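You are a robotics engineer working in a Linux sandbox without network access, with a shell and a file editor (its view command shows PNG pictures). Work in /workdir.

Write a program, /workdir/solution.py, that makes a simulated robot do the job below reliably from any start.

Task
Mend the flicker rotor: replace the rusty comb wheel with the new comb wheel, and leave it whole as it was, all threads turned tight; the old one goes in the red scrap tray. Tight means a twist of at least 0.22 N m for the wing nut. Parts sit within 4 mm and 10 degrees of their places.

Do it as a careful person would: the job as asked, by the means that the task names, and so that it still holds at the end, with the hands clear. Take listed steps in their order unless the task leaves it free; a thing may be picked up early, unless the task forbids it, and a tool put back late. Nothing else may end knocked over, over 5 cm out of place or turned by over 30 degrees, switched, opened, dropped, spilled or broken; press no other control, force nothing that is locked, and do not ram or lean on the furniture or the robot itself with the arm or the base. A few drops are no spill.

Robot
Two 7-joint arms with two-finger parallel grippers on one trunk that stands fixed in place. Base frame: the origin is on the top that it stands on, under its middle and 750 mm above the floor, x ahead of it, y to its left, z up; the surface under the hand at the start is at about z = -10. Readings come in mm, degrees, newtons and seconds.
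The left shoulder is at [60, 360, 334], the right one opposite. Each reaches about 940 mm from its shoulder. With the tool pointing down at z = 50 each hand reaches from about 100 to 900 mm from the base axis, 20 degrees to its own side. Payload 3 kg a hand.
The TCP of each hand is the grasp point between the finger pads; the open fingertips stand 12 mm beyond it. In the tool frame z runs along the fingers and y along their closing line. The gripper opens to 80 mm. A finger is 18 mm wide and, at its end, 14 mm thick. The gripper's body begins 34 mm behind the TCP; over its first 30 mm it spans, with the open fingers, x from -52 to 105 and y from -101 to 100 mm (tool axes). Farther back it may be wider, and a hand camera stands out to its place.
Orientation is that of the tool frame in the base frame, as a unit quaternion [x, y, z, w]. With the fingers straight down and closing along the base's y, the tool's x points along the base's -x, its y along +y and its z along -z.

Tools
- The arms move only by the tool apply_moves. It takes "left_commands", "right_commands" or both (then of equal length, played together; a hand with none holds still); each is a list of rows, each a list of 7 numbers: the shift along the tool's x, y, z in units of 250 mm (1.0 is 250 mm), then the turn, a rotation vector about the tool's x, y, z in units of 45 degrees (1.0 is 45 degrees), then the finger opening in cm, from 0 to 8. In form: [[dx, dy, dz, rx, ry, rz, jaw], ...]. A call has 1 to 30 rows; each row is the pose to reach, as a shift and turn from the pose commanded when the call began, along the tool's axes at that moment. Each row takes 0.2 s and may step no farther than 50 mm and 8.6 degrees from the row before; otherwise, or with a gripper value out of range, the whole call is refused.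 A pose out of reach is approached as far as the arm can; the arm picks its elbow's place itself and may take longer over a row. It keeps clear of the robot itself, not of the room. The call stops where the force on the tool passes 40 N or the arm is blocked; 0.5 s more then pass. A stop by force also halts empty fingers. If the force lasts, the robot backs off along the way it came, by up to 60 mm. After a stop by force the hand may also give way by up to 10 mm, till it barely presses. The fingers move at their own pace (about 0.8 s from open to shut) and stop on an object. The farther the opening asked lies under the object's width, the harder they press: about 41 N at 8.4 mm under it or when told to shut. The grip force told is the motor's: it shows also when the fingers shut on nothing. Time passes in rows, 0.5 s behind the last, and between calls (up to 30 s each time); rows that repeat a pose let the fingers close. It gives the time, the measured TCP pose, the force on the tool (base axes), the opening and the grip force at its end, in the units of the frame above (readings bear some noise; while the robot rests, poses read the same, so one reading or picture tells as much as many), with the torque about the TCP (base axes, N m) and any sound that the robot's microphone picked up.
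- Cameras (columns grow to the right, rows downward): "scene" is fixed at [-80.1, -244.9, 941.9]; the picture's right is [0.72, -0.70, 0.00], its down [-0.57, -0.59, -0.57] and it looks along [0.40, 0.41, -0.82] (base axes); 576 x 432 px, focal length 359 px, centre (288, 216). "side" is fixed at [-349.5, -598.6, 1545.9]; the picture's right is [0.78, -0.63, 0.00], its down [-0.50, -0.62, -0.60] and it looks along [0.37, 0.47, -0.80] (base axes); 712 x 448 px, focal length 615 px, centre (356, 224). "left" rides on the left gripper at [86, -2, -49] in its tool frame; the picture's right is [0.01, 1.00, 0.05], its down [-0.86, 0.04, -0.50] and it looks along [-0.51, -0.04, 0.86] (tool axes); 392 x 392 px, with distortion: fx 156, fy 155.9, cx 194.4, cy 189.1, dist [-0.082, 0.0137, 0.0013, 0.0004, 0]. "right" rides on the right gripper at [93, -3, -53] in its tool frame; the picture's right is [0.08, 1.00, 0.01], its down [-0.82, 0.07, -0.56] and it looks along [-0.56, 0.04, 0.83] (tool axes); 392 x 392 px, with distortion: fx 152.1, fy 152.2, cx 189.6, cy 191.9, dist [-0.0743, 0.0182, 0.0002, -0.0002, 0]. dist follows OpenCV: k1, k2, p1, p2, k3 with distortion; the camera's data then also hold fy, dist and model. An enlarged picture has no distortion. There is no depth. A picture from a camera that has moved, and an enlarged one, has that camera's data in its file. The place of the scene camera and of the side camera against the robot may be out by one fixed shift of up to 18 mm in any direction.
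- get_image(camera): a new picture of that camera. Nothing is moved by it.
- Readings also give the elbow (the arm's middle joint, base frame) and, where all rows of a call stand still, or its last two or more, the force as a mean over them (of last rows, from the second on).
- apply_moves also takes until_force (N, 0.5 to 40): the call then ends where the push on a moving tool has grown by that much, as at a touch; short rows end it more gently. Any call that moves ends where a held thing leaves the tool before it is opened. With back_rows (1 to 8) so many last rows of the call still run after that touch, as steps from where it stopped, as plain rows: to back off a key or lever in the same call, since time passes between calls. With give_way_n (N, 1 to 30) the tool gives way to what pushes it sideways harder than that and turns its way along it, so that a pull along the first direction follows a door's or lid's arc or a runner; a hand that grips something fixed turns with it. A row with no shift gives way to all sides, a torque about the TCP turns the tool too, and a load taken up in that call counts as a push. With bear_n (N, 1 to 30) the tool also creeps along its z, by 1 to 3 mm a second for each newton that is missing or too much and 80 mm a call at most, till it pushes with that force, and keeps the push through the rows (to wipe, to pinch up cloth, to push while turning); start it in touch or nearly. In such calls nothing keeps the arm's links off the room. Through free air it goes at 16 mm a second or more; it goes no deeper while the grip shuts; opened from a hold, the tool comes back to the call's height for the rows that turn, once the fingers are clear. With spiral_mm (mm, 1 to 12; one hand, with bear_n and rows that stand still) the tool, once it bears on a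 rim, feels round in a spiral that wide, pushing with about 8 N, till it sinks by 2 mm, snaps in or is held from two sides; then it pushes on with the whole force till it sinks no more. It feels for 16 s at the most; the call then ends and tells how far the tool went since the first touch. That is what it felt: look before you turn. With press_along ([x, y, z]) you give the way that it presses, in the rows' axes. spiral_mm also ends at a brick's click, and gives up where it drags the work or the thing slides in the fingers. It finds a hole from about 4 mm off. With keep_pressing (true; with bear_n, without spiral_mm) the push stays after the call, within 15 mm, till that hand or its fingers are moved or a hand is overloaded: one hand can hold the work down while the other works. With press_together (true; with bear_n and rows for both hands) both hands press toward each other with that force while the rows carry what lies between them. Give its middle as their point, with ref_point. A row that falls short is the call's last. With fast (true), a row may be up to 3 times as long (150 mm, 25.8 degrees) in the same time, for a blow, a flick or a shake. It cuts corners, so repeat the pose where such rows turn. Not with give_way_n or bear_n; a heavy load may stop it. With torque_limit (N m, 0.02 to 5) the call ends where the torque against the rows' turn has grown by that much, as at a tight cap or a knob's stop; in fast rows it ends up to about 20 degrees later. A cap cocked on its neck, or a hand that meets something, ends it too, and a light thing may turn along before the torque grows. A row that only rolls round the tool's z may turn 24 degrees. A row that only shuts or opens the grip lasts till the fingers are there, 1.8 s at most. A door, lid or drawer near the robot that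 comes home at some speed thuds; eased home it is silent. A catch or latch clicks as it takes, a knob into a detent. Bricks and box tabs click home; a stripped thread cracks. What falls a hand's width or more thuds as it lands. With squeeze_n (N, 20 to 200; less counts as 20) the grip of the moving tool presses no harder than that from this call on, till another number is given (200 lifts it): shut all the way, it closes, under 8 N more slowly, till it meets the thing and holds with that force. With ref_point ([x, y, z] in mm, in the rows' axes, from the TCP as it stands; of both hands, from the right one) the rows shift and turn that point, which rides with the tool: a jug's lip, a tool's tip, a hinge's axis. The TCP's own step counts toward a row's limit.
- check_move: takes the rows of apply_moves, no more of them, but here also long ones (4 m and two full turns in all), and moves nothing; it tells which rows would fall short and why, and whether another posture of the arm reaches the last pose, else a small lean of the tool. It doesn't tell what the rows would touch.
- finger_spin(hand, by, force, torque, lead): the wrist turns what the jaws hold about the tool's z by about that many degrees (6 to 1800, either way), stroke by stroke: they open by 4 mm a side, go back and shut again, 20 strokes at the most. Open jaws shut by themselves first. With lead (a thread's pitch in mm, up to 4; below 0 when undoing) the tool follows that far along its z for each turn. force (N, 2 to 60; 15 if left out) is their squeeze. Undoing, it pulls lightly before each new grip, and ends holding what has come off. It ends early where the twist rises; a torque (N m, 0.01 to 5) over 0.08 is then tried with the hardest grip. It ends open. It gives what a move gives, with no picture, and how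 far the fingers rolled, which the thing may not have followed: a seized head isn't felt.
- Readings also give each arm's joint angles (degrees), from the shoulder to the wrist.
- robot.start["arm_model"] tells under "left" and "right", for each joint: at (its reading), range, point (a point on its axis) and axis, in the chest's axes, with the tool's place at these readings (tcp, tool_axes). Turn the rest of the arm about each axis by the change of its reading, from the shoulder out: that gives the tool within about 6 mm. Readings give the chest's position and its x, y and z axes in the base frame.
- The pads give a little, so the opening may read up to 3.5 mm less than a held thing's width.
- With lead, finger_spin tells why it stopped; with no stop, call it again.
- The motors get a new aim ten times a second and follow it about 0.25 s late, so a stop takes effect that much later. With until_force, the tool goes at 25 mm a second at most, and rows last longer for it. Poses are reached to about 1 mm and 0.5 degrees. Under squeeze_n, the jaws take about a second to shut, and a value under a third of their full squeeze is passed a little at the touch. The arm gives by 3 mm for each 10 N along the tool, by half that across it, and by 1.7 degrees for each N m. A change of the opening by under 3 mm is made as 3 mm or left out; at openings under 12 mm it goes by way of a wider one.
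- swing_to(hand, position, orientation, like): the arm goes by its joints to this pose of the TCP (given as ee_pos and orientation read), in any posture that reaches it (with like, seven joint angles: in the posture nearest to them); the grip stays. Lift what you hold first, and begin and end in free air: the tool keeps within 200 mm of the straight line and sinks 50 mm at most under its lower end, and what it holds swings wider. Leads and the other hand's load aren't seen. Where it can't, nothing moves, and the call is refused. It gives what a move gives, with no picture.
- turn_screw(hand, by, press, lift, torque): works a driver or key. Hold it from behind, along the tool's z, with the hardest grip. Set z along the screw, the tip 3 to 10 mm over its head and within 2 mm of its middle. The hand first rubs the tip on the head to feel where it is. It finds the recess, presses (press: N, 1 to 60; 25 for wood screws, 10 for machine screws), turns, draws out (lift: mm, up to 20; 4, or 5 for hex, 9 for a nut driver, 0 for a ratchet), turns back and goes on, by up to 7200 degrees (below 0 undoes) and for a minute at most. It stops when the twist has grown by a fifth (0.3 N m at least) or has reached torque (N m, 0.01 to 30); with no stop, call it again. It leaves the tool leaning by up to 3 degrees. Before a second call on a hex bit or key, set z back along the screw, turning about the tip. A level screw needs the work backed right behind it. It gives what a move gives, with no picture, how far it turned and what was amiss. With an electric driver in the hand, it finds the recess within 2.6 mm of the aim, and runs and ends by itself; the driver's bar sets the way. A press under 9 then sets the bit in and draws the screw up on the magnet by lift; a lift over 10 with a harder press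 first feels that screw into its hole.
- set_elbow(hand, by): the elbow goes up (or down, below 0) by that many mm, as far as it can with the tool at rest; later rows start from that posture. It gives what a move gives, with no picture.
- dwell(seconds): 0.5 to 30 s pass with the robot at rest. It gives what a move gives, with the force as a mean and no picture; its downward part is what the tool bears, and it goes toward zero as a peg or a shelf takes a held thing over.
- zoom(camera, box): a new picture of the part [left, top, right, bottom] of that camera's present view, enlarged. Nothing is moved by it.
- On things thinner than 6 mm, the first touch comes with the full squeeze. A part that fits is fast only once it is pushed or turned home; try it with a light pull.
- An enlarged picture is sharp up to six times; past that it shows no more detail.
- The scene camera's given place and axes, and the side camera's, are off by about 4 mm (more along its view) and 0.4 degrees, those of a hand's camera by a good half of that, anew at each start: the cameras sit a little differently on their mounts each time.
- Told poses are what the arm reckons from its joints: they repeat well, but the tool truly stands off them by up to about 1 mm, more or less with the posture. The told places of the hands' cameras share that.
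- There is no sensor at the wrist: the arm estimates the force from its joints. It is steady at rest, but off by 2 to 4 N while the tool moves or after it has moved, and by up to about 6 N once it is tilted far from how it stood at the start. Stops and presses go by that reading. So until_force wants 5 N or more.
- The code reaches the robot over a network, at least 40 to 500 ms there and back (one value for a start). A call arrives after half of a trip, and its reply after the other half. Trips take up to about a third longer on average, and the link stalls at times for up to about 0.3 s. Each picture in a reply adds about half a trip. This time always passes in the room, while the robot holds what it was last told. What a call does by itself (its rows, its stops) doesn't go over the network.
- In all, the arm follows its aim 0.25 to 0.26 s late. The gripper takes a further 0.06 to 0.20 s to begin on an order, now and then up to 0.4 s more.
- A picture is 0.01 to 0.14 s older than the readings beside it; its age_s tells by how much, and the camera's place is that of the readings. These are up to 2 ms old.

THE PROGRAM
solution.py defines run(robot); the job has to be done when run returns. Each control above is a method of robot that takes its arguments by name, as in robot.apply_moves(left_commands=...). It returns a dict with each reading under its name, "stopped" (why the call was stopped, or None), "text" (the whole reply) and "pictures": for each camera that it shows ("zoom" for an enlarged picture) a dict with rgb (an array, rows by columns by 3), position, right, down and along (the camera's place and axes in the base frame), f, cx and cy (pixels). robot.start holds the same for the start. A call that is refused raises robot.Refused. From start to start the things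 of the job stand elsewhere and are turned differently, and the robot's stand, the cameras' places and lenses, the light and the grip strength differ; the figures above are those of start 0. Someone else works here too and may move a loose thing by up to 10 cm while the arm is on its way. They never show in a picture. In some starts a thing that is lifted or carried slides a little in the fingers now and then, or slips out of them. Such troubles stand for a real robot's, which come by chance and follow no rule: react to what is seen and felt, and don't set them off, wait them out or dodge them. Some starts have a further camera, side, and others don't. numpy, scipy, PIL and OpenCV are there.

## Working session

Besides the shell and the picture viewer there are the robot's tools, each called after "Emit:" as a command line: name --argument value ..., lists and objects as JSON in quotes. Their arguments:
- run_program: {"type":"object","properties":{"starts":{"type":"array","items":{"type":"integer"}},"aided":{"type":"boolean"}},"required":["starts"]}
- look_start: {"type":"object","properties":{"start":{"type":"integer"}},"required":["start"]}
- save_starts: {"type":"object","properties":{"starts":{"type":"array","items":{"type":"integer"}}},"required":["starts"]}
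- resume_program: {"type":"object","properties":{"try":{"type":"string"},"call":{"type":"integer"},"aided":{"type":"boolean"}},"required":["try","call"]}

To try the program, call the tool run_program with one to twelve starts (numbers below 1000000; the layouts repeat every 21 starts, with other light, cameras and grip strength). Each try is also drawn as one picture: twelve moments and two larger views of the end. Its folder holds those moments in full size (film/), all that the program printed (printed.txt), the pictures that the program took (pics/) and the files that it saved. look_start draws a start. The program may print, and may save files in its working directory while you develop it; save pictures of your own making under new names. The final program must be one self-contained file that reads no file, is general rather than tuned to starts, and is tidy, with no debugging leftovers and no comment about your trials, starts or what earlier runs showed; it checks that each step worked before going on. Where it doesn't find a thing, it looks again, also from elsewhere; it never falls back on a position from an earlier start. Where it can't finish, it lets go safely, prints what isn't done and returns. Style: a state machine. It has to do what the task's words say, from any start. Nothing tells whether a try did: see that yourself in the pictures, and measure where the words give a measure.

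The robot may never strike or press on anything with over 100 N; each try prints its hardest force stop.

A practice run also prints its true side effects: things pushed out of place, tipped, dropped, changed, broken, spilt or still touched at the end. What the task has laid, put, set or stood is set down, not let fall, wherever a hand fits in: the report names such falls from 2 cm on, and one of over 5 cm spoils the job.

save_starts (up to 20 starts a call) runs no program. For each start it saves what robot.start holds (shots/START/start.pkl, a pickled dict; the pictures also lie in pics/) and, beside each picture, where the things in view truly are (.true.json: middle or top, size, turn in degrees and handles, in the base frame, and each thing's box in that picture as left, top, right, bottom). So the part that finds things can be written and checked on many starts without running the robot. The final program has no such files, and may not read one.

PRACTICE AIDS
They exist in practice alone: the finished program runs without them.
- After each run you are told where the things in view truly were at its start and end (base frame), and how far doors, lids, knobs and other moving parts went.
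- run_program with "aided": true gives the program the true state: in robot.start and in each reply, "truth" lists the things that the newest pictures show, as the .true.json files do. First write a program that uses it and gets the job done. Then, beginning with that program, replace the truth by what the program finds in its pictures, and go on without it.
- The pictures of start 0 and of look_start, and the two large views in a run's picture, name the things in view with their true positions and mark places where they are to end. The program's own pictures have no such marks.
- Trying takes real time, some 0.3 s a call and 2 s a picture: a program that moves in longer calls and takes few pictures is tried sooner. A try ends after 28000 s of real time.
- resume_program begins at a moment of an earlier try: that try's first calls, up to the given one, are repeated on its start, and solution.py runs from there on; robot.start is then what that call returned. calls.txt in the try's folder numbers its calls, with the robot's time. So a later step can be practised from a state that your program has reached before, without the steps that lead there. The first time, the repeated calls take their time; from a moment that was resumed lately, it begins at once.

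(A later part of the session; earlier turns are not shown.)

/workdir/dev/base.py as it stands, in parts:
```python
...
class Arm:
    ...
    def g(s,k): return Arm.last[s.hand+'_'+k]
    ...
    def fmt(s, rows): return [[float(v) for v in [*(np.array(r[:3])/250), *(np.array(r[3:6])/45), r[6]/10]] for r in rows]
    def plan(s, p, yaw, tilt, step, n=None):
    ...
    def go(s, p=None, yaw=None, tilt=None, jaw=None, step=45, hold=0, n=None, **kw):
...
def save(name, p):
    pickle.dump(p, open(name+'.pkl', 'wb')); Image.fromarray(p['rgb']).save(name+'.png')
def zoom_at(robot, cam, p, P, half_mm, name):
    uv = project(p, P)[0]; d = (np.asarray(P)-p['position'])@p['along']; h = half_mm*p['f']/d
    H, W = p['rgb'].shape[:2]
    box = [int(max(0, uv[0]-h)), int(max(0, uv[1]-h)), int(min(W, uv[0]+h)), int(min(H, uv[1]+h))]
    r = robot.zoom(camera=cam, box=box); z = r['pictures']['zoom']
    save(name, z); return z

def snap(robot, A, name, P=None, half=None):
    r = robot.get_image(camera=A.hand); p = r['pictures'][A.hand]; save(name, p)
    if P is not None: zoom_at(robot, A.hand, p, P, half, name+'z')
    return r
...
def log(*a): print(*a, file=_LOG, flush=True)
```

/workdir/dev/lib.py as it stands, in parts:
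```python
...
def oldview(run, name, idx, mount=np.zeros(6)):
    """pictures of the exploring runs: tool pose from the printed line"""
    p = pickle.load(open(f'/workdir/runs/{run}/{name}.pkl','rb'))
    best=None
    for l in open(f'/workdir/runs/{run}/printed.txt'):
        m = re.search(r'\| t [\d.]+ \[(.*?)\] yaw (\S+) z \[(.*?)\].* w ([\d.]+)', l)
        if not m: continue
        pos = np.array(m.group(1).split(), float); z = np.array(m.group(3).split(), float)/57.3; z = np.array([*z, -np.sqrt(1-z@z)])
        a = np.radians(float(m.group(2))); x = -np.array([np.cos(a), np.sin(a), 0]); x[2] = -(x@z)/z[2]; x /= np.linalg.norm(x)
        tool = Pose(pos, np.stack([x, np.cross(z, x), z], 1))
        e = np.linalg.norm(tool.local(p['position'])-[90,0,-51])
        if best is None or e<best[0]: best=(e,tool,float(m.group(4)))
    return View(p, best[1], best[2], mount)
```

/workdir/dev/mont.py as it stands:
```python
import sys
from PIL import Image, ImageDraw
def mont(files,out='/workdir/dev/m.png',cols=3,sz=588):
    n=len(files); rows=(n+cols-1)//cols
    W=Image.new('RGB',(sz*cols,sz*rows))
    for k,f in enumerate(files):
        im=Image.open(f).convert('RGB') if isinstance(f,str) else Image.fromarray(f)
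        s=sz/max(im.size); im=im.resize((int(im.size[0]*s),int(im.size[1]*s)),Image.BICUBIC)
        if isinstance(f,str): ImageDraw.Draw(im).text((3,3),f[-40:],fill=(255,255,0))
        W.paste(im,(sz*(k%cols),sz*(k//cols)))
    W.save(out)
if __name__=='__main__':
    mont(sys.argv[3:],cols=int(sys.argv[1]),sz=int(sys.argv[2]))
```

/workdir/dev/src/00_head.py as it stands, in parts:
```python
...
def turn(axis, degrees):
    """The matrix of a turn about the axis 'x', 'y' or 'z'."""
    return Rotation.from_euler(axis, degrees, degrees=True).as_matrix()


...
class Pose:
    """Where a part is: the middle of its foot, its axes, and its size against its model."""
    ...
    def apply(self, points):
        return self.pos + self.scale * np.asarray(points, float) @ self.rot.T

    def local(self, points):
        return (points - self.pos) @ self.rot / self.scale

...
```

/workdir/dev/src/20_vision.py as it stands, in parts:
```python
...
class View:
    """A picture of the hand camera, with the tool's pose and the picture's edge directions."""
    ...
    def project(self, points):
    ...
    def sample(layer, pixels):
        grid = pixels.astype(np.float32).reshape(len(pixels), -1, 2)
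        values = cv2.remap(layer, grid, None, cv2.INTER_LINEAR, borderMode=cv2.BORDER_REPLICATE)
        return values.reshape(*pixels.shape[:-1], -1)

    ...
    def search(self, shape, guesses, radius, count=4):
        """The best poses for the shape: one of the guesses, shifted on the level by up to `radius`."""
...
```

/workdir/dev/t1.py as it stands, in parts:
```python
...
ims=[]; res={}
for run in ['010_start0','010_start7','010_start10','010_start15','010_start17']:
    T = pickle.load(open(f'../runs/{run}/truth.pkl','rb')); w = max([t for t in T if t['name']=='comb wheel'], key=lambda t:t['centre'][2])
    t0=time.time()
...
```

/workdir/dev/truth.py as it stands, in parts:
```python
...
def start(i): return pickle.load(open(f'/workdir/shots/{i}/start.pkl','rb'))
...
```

```bash
cd /workdir && python3 dev/truth.py $(seq 0 19); ls runs/002_start1 runs/005_start1 runs/010_start0 runs/011_start1; cat solution.py | tail -30; python3 -c "
import json
d=json.load(open('shots/0/pics/000_scene.true.json'))
for t in d['things']: print(t)
"
```

```text
0 True tz -10.0 D 96.0 rusty [299, 188, 82] yaw -87.0 new [331, 344, -2] tray [197, -105, -5] leaf [553, 273, 117] -83.0 case [571, 692, 98] []
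1 True tz -3.0 D 96.0 rusty [364, 128, 89] yaw -96.0 new [385, 320, 5] tray [259, -215, 1] leaf [625, 108, 129] -95.0 case None []
2 True tz -5.0 D 98.0 rusty [315, 137, 88] yaw -84.0 new [217, 222, 2] tray [402, -202, -2] leaf [538, 188, 117] -87.0 case [519, 658, 98] []
3 True tz -10.0 D 95.0 rusty [227, 55, 81] yaw -95.0 new [186, 197, -2] tray [294, -257, -6] leaf [527, 88, 126] -95.0 case [526, 518, 89] []
4 True tz -1.0 D 99.0 rusty [354, 39, 95] yaw -98.0 new [189, 219, 7] tray [218, -228, 3] leaf [538, 45, 127] -92.0 case [706, 492, 107] []
5 True tz -8.0 D 98.0 rusty [335, -36, 86] yaw -95.0 new [221, 105, 0] tray [245, -247, -4] leaf [571, -41, 133] -82.0 case None []
6 True tz -8.0 D 99.0 rusty [316, -33, 86] yaw -76.0 new [243, 166, -1] tray [336, -367, -4] leaf [579, 7, 114] -89.0 case None []
7 True tz -2.0 D 99.0 rusty [233, 149, 93] yaw -81.0 new [77, 209, 5] tray [208, -135, 1] leaf [448, 189, 136] -92.0 case [396, 681, 108] []
8 True tz -10.0 D 93.0 rusty [341, 170, 80] yaw -95.0 new [224, 179, -2] tray [311, -169, -6] leaf [547, 186, 130] -101.0 case None []
9 True tz -10.0 D 93.0 rusty [306, 44, 80] yaw -102.0 new [342, 294, -2] tray [191, -149, -5] leaf [574, 91, 114] -111.0 case [673, 452, 97] []
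10 True tz -3.0 D 93.0 rusty [315, -46, 86] yaw -92.0 new [336, 236, 5] tray [270, -299, 1] leaf [547, -145, 129] -94.0 case None []
11 True tz -2.0 D 97.0 rusty [298, 179, 91] yaw -87.0 new [312, 292, 6] tray [259, -202, 2] leaf [541, 162, 131] -88.0 case None []
12 True tz -8.0 D 96.0 rusty [305, 127, 84] yaw -80.0 new [227, 234, 0] tray [488, -221, -4] leaf [582, 169, 129] -81.0 case None []
13 True tz -3.0 D 93.0 rusty [295, 120, 86] yaw -86.0 new [346, 226, 4] tray [271, -226, 1] leaf [574, 127, 133] -89.0 case None []
14 True tz -6.0 D 96.0 rusty [360, 110, 86] yaw -96.0 new [219, 144, 2] tray [251, -186, -2] leaf [636, 80, 117] -105.0 case [704, 630, 92] []
15 True tz -10.0 D 99.0 rusty [274, -15, 85] yaw -101.0 new [255, 259, -2] tray [190, -218, -6] leaf [529, 59, 120] -109.0 case [638, 472, 99] []
16 True tz -3.0 D 99.0 rusty [281, 82, 92] yaw -93.0 new [359, 341, 5] tray [340, -173, 1] leaf [560, 22, 140] -94.0 case [555, 610, 101] []
17 True tz -7.0 D 93.0 rusty [239, 99, 82] yaw -85.0 new [334, 104, 0] tray [216, -128, -3] leaf [530, 134, 118] -90.0 case None []
18 True tz -8.0 D 97.0 rusty [309, 103, 85] yaw -88.0 new [261, 204, 0] tray [183, -133, -4] leaf [550, 195, 122] -72.0 case [559, 616, 99] []
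19 True tz -5.0 D 100.0 rusty [341, 55, 91] yaw -82.0 new [300, 203, 3] tray [262, -192, -1] leaf [598, 98, 120] -78.0 case None []
runs/002_start1:
calls.txt
film
film.png
l0.pkl
l0.png
l1.pkl
l1.png
l2.pkl
l2.png
l3.pkl
l3.png
leaf.pkl
leaf.png
leaf2.pkl
leaf2.png
new.pkl
new.png
newb.pkl
newb.png
pics
printed.txt
rot1.pkl
rot1.png
rot1b.pkl
rot1b.png
rot2.pkl
rot2.png
rot2b.pkl
rot2b.png
rotor_scene.pkl
rotor_scene.png
solution.py

runs/005_start1:
c.pkl
c.png
calls.txt
cz.pkl
cz.png
d.pkl
d.png
dz.pkl
dz.png
e.pkl
e.png
ez.pkl
ez.png
film
film.png
h_bra.pkl
h_bra.png
h_braz.pkl
h_braz.png
h_com.pkl
h_com.png
h_comz.pkl
h_comz.png
h_end.pkl
h_end.png
h_endz.pkl
h_endz.png
pics
printed.txt
s_bra.pkl
s_bra.png
s_braz.pkl
s_braz.png
s_com.pkl
s_com.png
s_comz.pkl
s_comz.png
s_end.pkl
s_end.png
s_endz.pkl
s_endz.png
side.pkl
side.png
sidez.pkl
sidez.png
solution.py
t_bra.pkl
t_bra.png
t_braz.pkl
t_braz.png
t_com.pkl
t_com.png
t_comz.pkl
t_comz.png
t_end.pkl
t_end.png
t_endz.pkl
t_endz.png
top.pkl
top.png
topz.pkl
topz.png

runs/010_start0:
calls.txt
film
film.png
n0.pkl
n0.png
n0z.pkl
n0z.png
pics
printed.txt
r0.pkl
r0.png
r0z.pkl
r0z.png
r1.pkl
r1.png
r1z.pkl
r1z.png
r2.pkl
r2.png
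r2z.pkl
r2z.png
r3.pkl
r3.png
r3z.pkl
r3z.png
r4.pkl
r4.png
r4z.pkl
r4z.png
r5.pkl
r5.png
r5z.pkl
r5z.png
s0.pkl
s0.png
s0z.pkl
s0z.png
s1.pkl
s1.png
s1z.pkl
s1z.png
solution.py
truth.pkl

runs/011_start1:
calls.txt
film
film.png
log.txt
pics
printed.txt
solution.py

def snap(robot, A, name, P=None, half=None):
    r = robot.get_image(camera=A.hand); p = r['pictures'][A.hand]; save(name, p)
    if P is not None: zoom_at(robot, A.hand, p, P, half, name+'z')
    return r
def tr(r, name):
    print('   truth', [(t['centre'], t['yaw'], t['tilt'], t['foot_top_z']) for t in r.get('truth', []) if t['name'] == name])
_LOG = open('log.txt', 'w')
def log(*a): print(*a, file=_LOG, flush=True)
import re, time
def run(robot):
    L = Arm(robot, 'left'); A = Arm(robot, 'right')
    L.go([*L.cp[:2], 450]); L.go([300, 700, 450], 30); log(L.g('joint angles'), L.g('elbow'))
    A.go([370, 0, 330], 90, 0)
    def table(A, pts, yaws):
      for p in pts:
        for lean in (0, 30):
            out = []
            for yaw in yaws:
                top = np.array([p[0], p[1], p[2]+100.])
                rows = A.plan(top, yaw, lean, 0, n=4) + A.plan(np.array(p, float), yaw, lean, 0, n=1)
                t = robot.check_move(**{A.hand+'_commands': A.fmt(rows)})['text']
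                log(p, lean, yaw, t)
                m = re.search(r'row (\d): (.*?); short by ([\d.]+)', t)
                out.append('ok' if 'every row' in t else m.group(1)+m.group(2).split()[-1][:4]+('*' if 'another posture' in t else ''))
            print(p, '%2d' % lean, ' '.join('%-6s' % o for o in out))
    table(A, [(299,188,105), (233,149,115), (227,55,105), (364,128,110), (190,-218,25), (183,-133,25), (270,-299,25), (197,-105,25), (77,209,20), (331,344,15), (385,320,20), (189,219,20), (227,234,15), (255,259,15)], range(-30, 271, 30))
    A.go([300, -700, 450], -30); L.go([400, 200, 400], -90); L.go([370, 0, 330], -90)
    print('left')
    table(L, [(233,149,115), (299,188,105), (190,-218,25), (183,-133,25), (270,-299,25), (336,-367,25), (77,209,20), (331,344,15), (189,219,20), (227,234,15)], range(30, -271, -30))
{'name': 'comb wheel', 'centre': [299.0, 188.0, 55.0], 'size': [96.0, 96.0, 15.0], 'yaw': -87.0, 'tilt': 0, 'foot_top_z': [48.0, 63.0], 'box': [269, 220, 301, 244]}
{'name': 'comb wheel', 'centre': [331.0, 344.0, -2.0], 'size': [96.0, 96.0, 15.0], 'yaw': 99.0, 'tilt': 0, 'foot_top_z': [-10.0, 6.0], 'box': [246, 193, 274, 217]}
{'name': 'comb wheel', 'centre': [299.0, 188.0, 109.0], 'size': [96.0, 96.0, 15.0], 'yaw': -87.0, 'tilt': 0, 'foot_top_z': [101.0, 117.0], 'box': [268, 206, 301, 234]}
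{'name': 'end disc', 'centre': [299.0, 188.0, 119.0], 'size': [36.0, 36.0, 6.0], 'yaw': -87.0, 'tilt': 0, 'foot_top_z': [117.0, 122.0], 'box': [278, 211, 291, 223]}
{'name': 'wing nut', 'centre': [299.0, 188.0, 134.0], 'size': [42.0, 17.0, 21.0], 'yaw': 78.0, 'tilt': 0, 'foot_top_z': [124.0, 145.0], 'box': [280, 206, 289, 219]}
{'name': 'rusty comb wheel', 'centre': [299.0, 188.0, 82.0], 'size': [96.0, 96.0, 15.0], 'yaw': -87.0, 'tilt': 0, 'foot_top_z': [75.0, 90.0], 'box': [272, 215, 297, 239]}
{'name': 'red scrap tray inside', 'top': [197.0, -105.0, -5.0], 'size': [156.0, 156.0], 'yaw': -113.0}
{'name': 'leaflet', 'centre': [553.0, 273.0, 117.0], 'size': [400.0, 184.0, 253.0], 'yaw': -83.0, 'tilt': 0, 'foot_top_z': [-10.0, 243.0], 'box': [260, 89, 398, 228]}
{'name': 'flicker case', 'centre': [571.0, 692.0, 98.0], 'size': [155.0, 196.0, 214.0], 'yaw': -98.0, 'tilt': 0, 'foot_top_z': [-10.0, 205.0], 'handles': [[627.0, 685.0, 195.0]], 'box': [214, 61, 278, 139]}
```

View /workdir/start0/pics/000_scene.png

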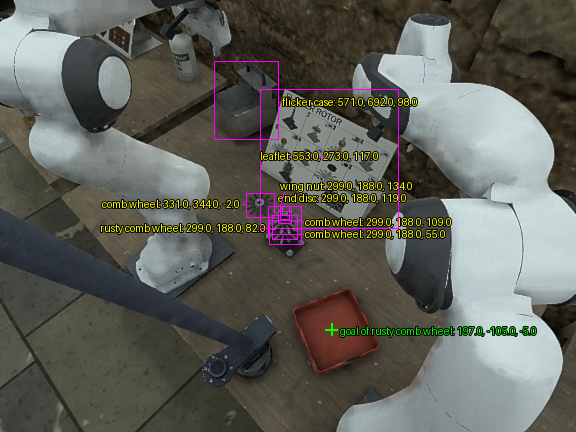

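```bash
cd /workdir && python3 dev/mont.py 3 600 runs/002_start1/rot1b.png runs/002_start1/rot2b.png runs/010_start0/r0z.png runs/010_start0/r1z.png runs/010_start0/r4z.png runs/010_start0/r5z.png
```

```text
(no output)
```

View /workdir/dev/m.png

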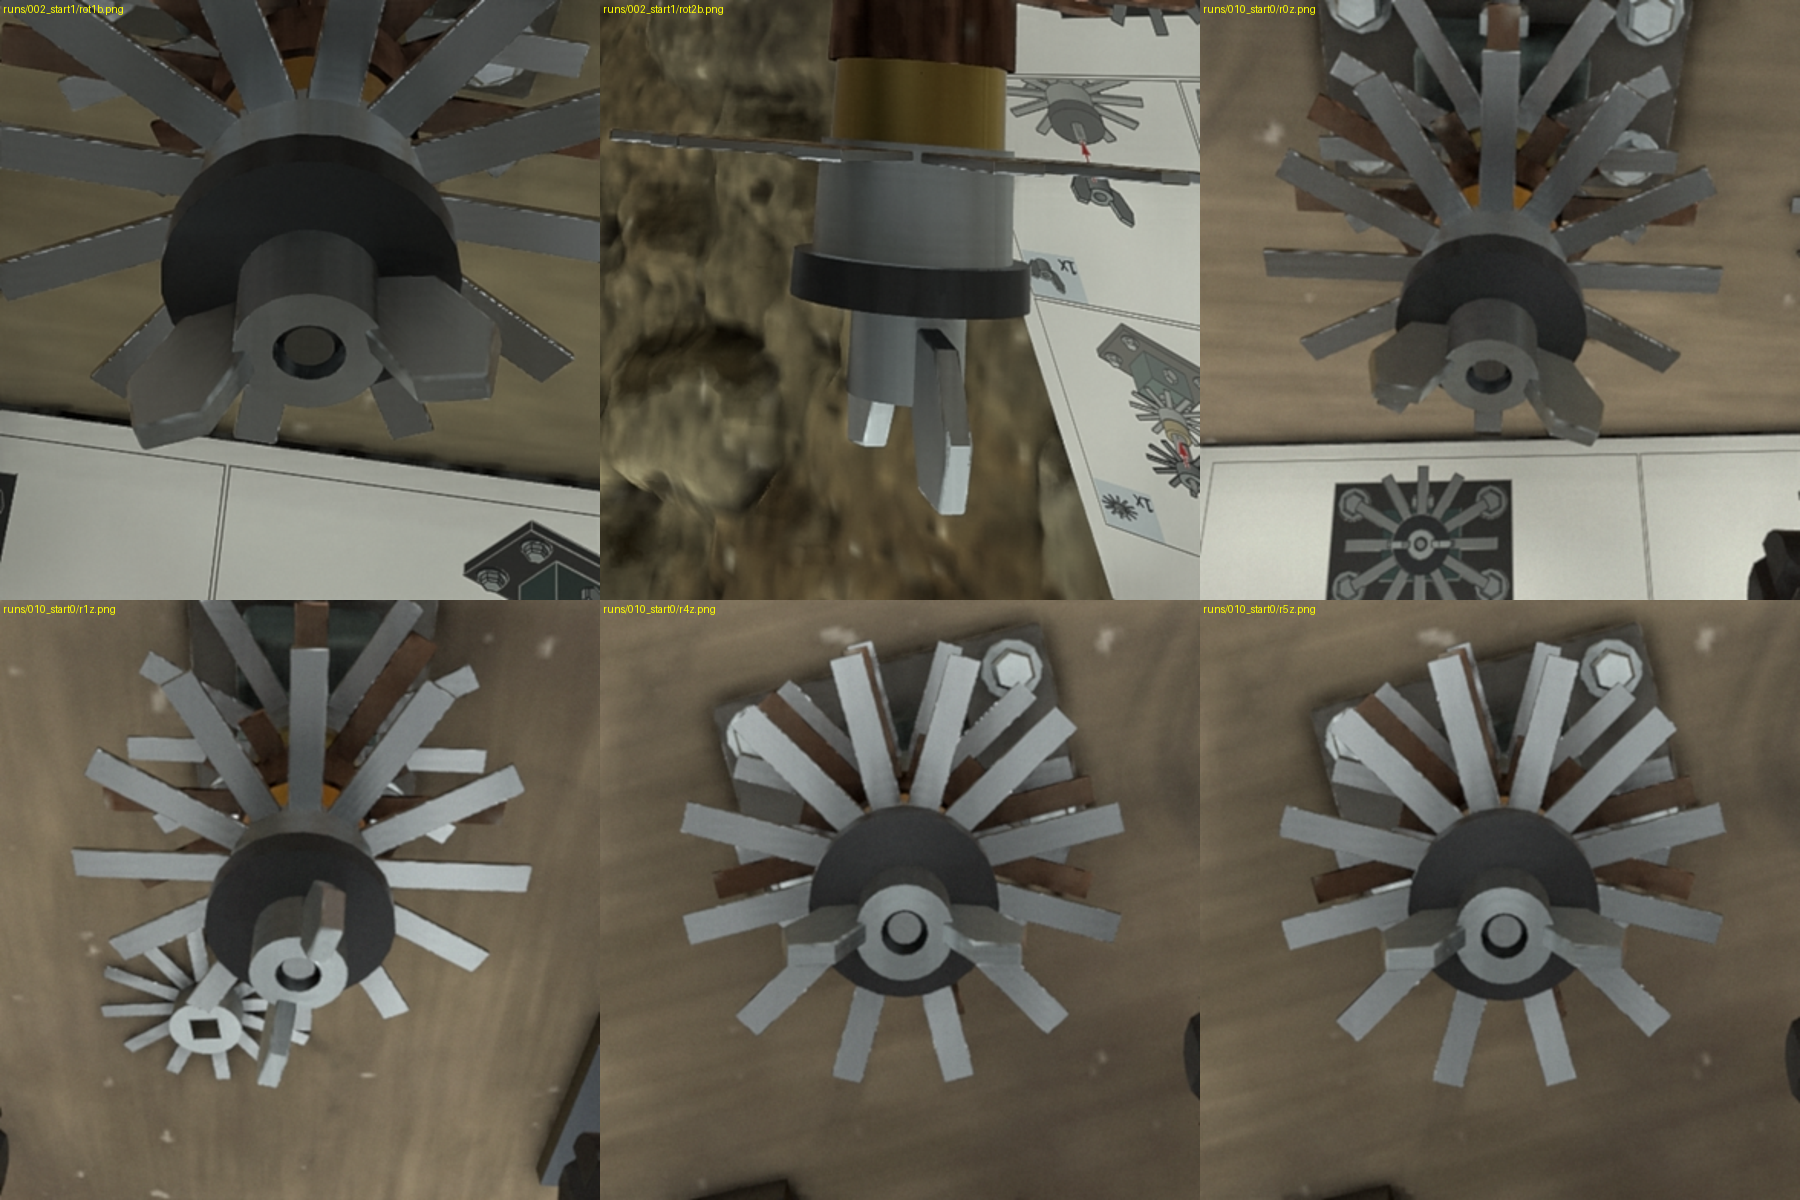

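```bash
cd /workdir/dev && cat > t2.py <<'E'
from lib import *
ba = pickle.load(open('ba.pkl','rb'))
ims=[]
for run in ['010_start0','010_start7','010_start10','010_start15']:
    T = pickle.load(open(f'../runs/{run}/truth.pkl','rb')); n=[t for t in T if t['name']=='wing nut'][0]
    pos,rot,sc,m = ba[run]
    w = max([t for t in T if t['name']=='comb wheel'], key=lambda t:t['centre'][2])
    print(run,n,sc,w)
    foot = pos+[0,0,n['foot_top_z'][0]-w['foot_top_z'][0]]
    po = Pose(foot, turn('z',n['yaw']), sc)
    vs=[oldview(run,'r%dz'%k,0,m) for k in range(4)]
    v=max(vs,key=lambda v:abs(po.local(v.eye)[1])); s=np.sign(po.local(v.eye)[1])
    X,Z=np.meshgrid(np.arange(-25,25,1/18),np.arange(25,-3,-1/18))
    P=np.stack([X,0*X+1.8*s,Z],-1)
    im=v.sample(v.rgb,v.project(po.apply(P))); im=np.clip((im-im.min())*255/(np.percentile(im,97)-im.min()),0,255).astype(np.uint8).copy()
    for x in range(-25,25,5): cv2.line(im,(int((x+25)*18),0),(int((x+25)*18),600),(255,255,0),1); cv2.putText(im,str(x),(int((x+25)*18)+2,12),0,.4,(255,0,0))
    for z in range(0,25,5): cv2.line(im,(0,int((25-z)*18)),(900,int((25-z)*18)),(255,255,0),1); cv2.putText(im,str(z),(2,int((25-z)*18)-2),0,.4,(255,0,0))
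    ims.append(im)
from PIL import Image
Image.fromarray(np.vstack([np.hstack(ims[:2]),np.hstack(ims[2:])])).save('m.png')
E
python3 t2.py
```

```text
010_start0 {'name': 'wing nut', 'centre': [299.0, 188.0, 134.0], 'size': [42.0, 17.0, 21.0], 'yaw': 78.0, 'tilt': 0, 'foot_top_z': [124.0, 145.0]} 0.9883542840629023 {'name': 'comb wheel', 'centre': [299.0, 188.0, 109.0], 'size': [96.0, 96.0, 15.0], 'yaw': -87.0, 'tilt': 0, 'foot_top_z': [101.0, 117.0]}
010_start7 {'name': 'wing nut', 'centre': [233.0, 149.0, 147.0], 'size': [44.0, 18.0, 22.0], 'yaw': -37.0, 'tilt': 0, 'foot_top_z': [136.0, 158.0]} 1.0606454712639568 {'name': 'comb wheel', 'centre': [233.0, 149.0, 121.0], 'size': [99.0, 99.0, 16.0], 'yaw': -81.0, 'tilt': 0, 'foot_top_z': [113.0, 129.0]}
010_start10 {'name': 'wing nut', 'centre': [315.0, -46.0, 136.0], 'size': [41.0, 17.0, 20.0], 'yaw': 5.0, 'tilt': 0, 'foot_top_z': [126.0, 146.0]} 0.9703426835255076 {'name': 'comb wheel', 'centre': [315.0, -46.0, 112.0], 'size': [93.0, 93.0, 15.0], 'yaw': -92.0, 'tilt': 0, 'foot_top_z': [105.0, 120.0]}
010_start15 {'name': 'wing nut', 'centre': [274.0, -15.0, 139.0], 'size': [44.0, 18.0, 22.0], 'yaw': 109.0, 'tilt': 0, 'foot_top_z': [128.0, 150.0]} 1.0516158397613853 {'name': 'comb wheel', 'centre': [274.0, -15.0, 113.0], 'size': [99.0, 99.0, 16.0], 'yaw': -101.0, 'tilt': 0, 'foot_top_z': [105.0, 121.0]}
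```

View /workdir/dev/m.png

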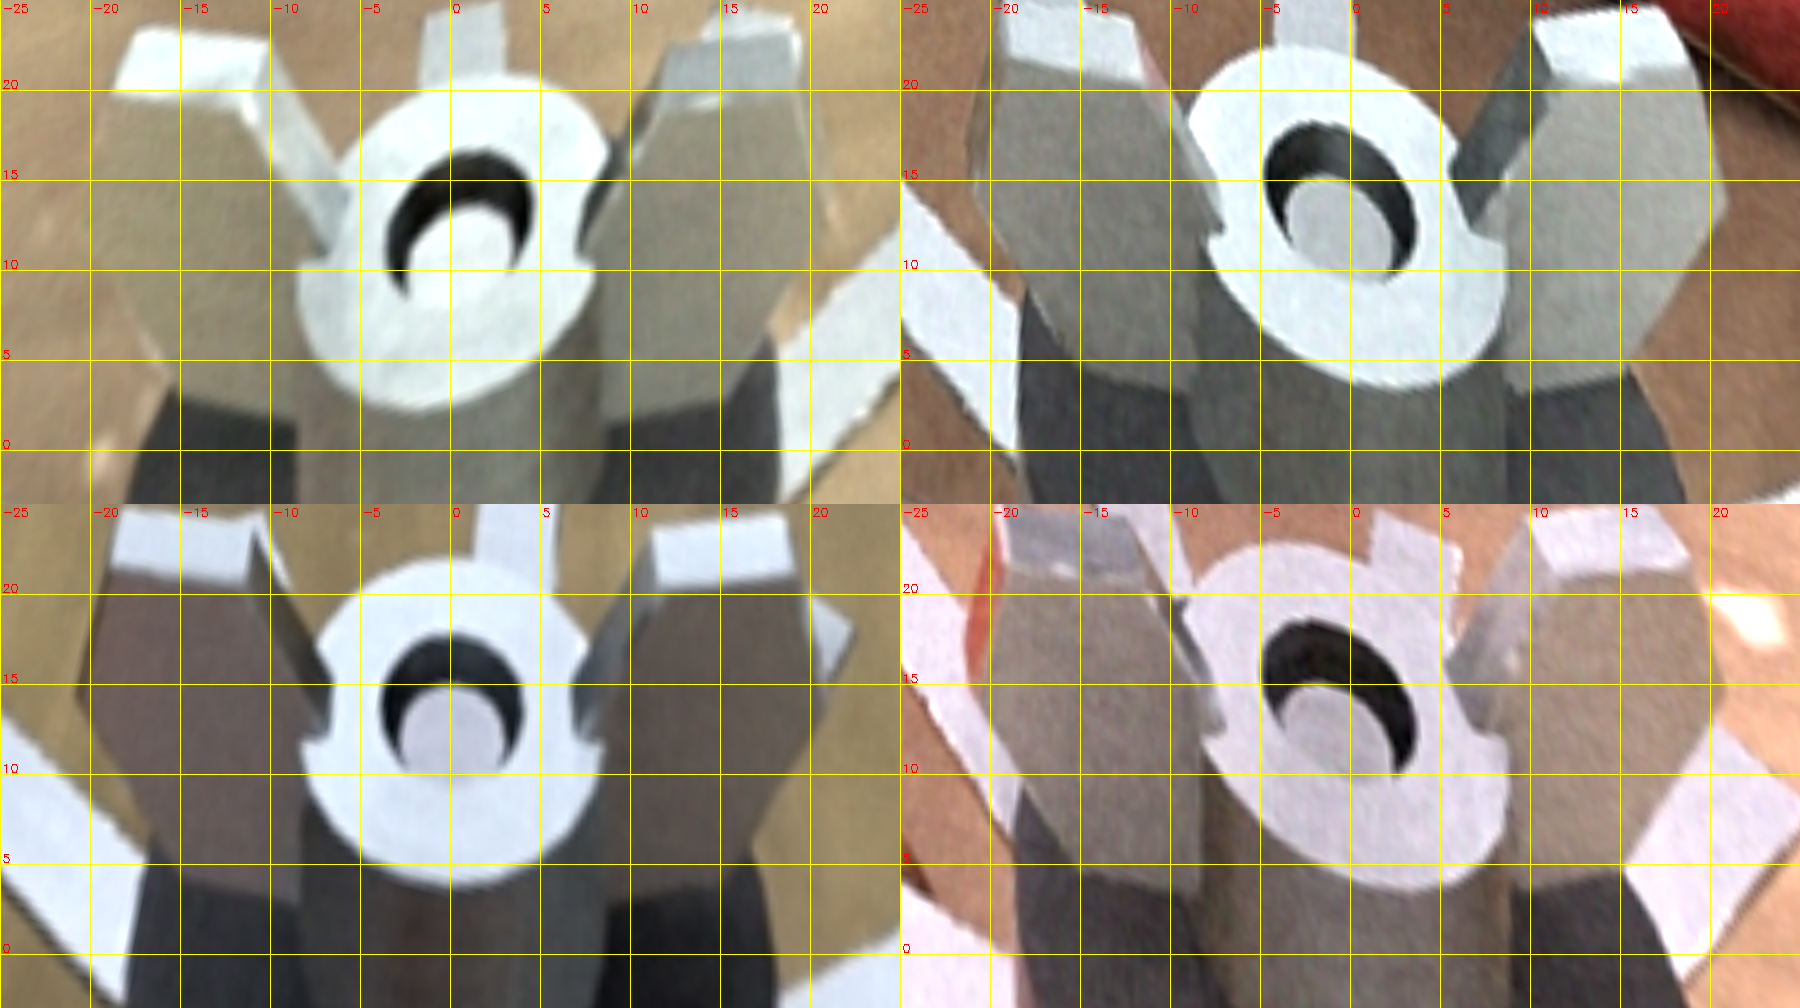

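```bash
cd /workdir && cp dev/base.py solution.py && cat >> solution.py <<'E'
import re, time
def run(robot):
    L = Arm(robot, 'left'); A = Arm(robot, 'right')
    log(robot.start['arm_model'])
    L.go([*L.cp[:2], 480]); A.go([*A.cp[:2], 480])
    A.go([420, -100, 480], 0, 0)
    L.go([420, 330, 480], -90, 0); L.go([420, 250, 620], -90, -55)
    for k, (yaw, jaw) in enumerate([(0, 30), (90, 30), (90, 80), (180, 30)]):
        A.go(None, yaw, jaw=jaw, hold=4)
        r = snap(robot, L, 'h%d' % k, A.pos+[0,0,70], 130)
        pickle.dump((A.pos, A.rot.as_matrix()), open('h%dp.pkl' % k, 'wb'))
        if k == 0: zoom_at(robot, 'left', r['pictures']['left'], A.pos+[0,0,150], 260, 'h0w')
    L.go([420, 330, 480], -90, 0); L.go([385, 580, 480], 0); L.go([100, 850, 520], 90); print(L.g('joint angles'), L.g('elbow'), L.pos)
    A.go([370, 0, 330], 90, 0)
    def table(A, pts, yaws):
      for p in pts:
        for lean in (-15, 0, 15, 30, 45):
            out = []
            for yaw in yaws:
                top = np.array([p[0], p[1], p[2]+170.])
                rows = A.plan(top, yaw, lean, 0, n=4) + A.plan(np.array(p, float), yaw, lean, 0, n=1)
                t = robot.check_move(**{A.hand+'_commands': A.fmt(rows)})['text']
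                log(p, lean, yaw, t)
                m = re.search(r'row (\d): (.*?); short by ([\d.]+)', t)
                out.append('ok' if 'every row' in t else m.group(1)+m.group(2).split()[-1][:4]+('*' if 'another posture' in t else ''))
            print(p, '%3d' % lean, ' '.join('%-6s' % o for o in out))
    table(A, [(77,209,20)], range(-30, 271, 30))
E
```

```text
(no output)
```

Emit:
run_program --starts '[7]' --aided true

```text
start 7: the program ran to its end; ended at 50 s after 77 calls; force stops 0; side effects: none; picture: runs/012_start7/film.png
truly, at the start (base frame, mm): comb wheel middle [233.0, 149.0, 65.0], turned -81.0 degrees; brass spacer middle [233.0, 149.0, 79.0], turned -81.0 degrees; comb wheel middle [77.0, 209.0, 5.0], turned -132.0 degrees; brass spacer middle [233.0, 149.0, 107.0], turned -81.0 degrees; comb wheel middle [233.0, 149.0, 121.0], turned -81.0 degrees; end disc middle [233.0, 149.0, 132.0], turned -81.0 degrees; wing nut middle [233.0, 149.0, 147.0], turned -37.0 degrees; rusty comb wheel middle [233.0, 149.0, 93.0], turned -81.0 degrees; red scrap tray inside top [208.0, -135.0, 1.0], turned -78.0 degrees; leaflet middle [448.0, 189.0, 136.0], turned -92.0 degrees; flicker case middle [396.0, 681.0, 108.0], turned -53.0 degrees
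truly, at the end (base frame, mm): comb wheel middle [233.0, 149.0, 65.0], turned -81.0 degrees; comb wheel middle [77.0, 209.0, 5.0], turned -132.0 degrees; comb wheel middle [233.0, 149.0, 121.0], turned -81.0 degrees; end disc middle [233.0, 149.0, 132.0], turned -81.0 degrees; wing nut middle [233.0, 149.0, 147.0], turned -37.0 degrees; rusty comb wheel middle [233.0, 149.0, 93.0], turned -81.0 degrees; red scrap tray inside top [208.0, -135.0, 1.0], turned -78.0 degrees; leaflet middle [448.0, 189.0, 136.0], turned -92.0 degrees; red scrap tray middle [208.0, -135.0, 12.0], turned -78.0 degrees
[-42.5, -14.9, -36.7, 103.6, -8.8, 88.6, 11.9] [14.2, 384.9, 656.1] [ 99.1 850.5 520.3]
(77, 209, 20) -15 3arm   3arm   5body  ok     ok     4arm*  4arm   4arm   3arm   3arm   3arm  
(77, 209, 20)   0 3arm   3arm   4arm   4arm   4arm   4arm   4arm   3arm   3arm   3arm   3arm  
(77, 209, 20)  15 3arm   3arm   3arm   4arm   4arm   4arm   4arm   3arm   3arm   3arm   4arm  
(77, 209, 20)  30 5body  3arm   3arm   3arm   3arm   3arm   3arm   3arm   3arm   3arm   4arm  
(77, 209, 20)  45 ok     3arm   3arm   3arm   3arm   3arm   3arm   3arm   3arm   5body  ok
```

```bash
cd /workdir/dev && head -1 ../runs/012_start7/log.txt && cat > t2.py <<'E'
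from lib import *
ims=[]
for name,k,ax,rng in [('h0z',0,0,120),('h3z',3,0,120),('h0w',0,0,240),('h1z',1,1,120),('h2z',2,1,120)]:
    p=pickle.load(open(f'../runs/012_start7/{name}.pkl','rb')); pos,R=pickle.load(open(f'../runs/012_start7/h{k}p.pkl','rb'))
    v=View(p,Pose(np.array(p['position'])+[0,0,500.],np.eye(3)),0,np.zeros(6))
    s=600/(2*rng)
    X,Z=np.meshgrid((np.arange(600))/s-rng,(np.arange(600))/s-2*rng+30)
    P=np.stack([X*(ax==0),X*(ax==1),Z],-1)
    im=np.clip(v.sample(v.rgb,v.project(Pose(pos,R).apply(P)))*1.4,0,255).astype(np.uint8).copy()
    st=20 if rng<200 else 40
    for x in range(-rng,rng,st): cv2.line(im,(int((x+rng)*s),0),(int((x+rng)*s),600),(255,255,0),1); cv2.putText(im,str(x),(int((x+rng)*s)+2,12),0,.4,(255,0,0))
    for z in range(-480,30,st): y=int((z+2*rng-30)*s); cv2.line(im,(0,y),(900,y),(255,255,0),1); cv2.putText(im,str(z),(2,y-2),0,.4,(255,0,0))
    ims.append(im)
import glob
mont(ims+[sorted(glob.glob('../runs/012_start7/film/*'))[-1]],cols=3,sz=600)
E
python3 t2.py
```

```text
{'left': {'at': [-9.95, -35.43, -1.62, 143.58, -1.01, 71.86, -10.96], 'range': [[-164.0, 164.0], [-99.0, 99.0], [-164.0, 164.0], [6.0, 174.0], [-164.0, 164.0], [-33.0, 179.0], [-209.0, 119.0]], 'point': [[60.0, 360.0, 0.0], [60.0, 360.0, 0.0], [-120.4, 328.4, 257.5], [-54.7, 342.3, 305.3], [328.5, 417.9, 264.1], [328.5, 417.9, 264.1], [414.9, 434.7, 157.0]], 'axis': [[0.0, 0.0, -1.0], [-0.1728, 0.985, 0.0], [0.571, 0.1002, -0.8148], [-0.1954, 0.9806, -0.0164], [-0.9329, -0.1806, 0.3116], [-0.19, 0.9818, 0.0004], [0.0004, -0.0004, 1.0]], 'slides': [False, False, False, False, False, False, False], 'tcp': [414.8, 434.7, 57.0], 'tool_axes': [[-1.0, 0.0001, 0.0004], [0.0001, 1.0, 0.0004], [-0.0004, 0.0004, -1.0]]}, 'right': {'at': [33.51, 22.74, 2.78, 83.03, -1.08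, 74.32, 36.45], 'range': [[-164.0, 164.0], [-99.0, 99.0], [-164.0, 164.0], [6.0, 174.0], [-164.0, 164.0], [-33.0, 179.0], [-209.0, 119.0]], 'point': [[60.0, -360.0, 0.0], [60.0, -360.0, 0.0], [161.9, -292.5, 291.5], [223.0, -247.2, 259.6], [539.5, -16.0, 234.8], [539.5, -16.0, 234.8], [610.2, 36.2, 127.7]], 'axis': [[0.0, 0.0, 1.0], [-0.5521, 0.8338, 0.0], [0.3223, 0.2135, 0.9223], [-0.5888, 0.808, 0.0188], [0.7748, 0.5709, -0.2714], [-0.5931, 0.8052, 0.0007], [-0.0013, -0.0001, -1.0]], 'slides': [False, False, False, False, False, False, False], 'tcp': [610.1, 36.1, 27.7], 'tool_axes': [[-1.0, 0.0013, 0.0013], [0.0013, 1.0, -0.0001], [-0.0013, -0.0001, -1.0]]}}
```

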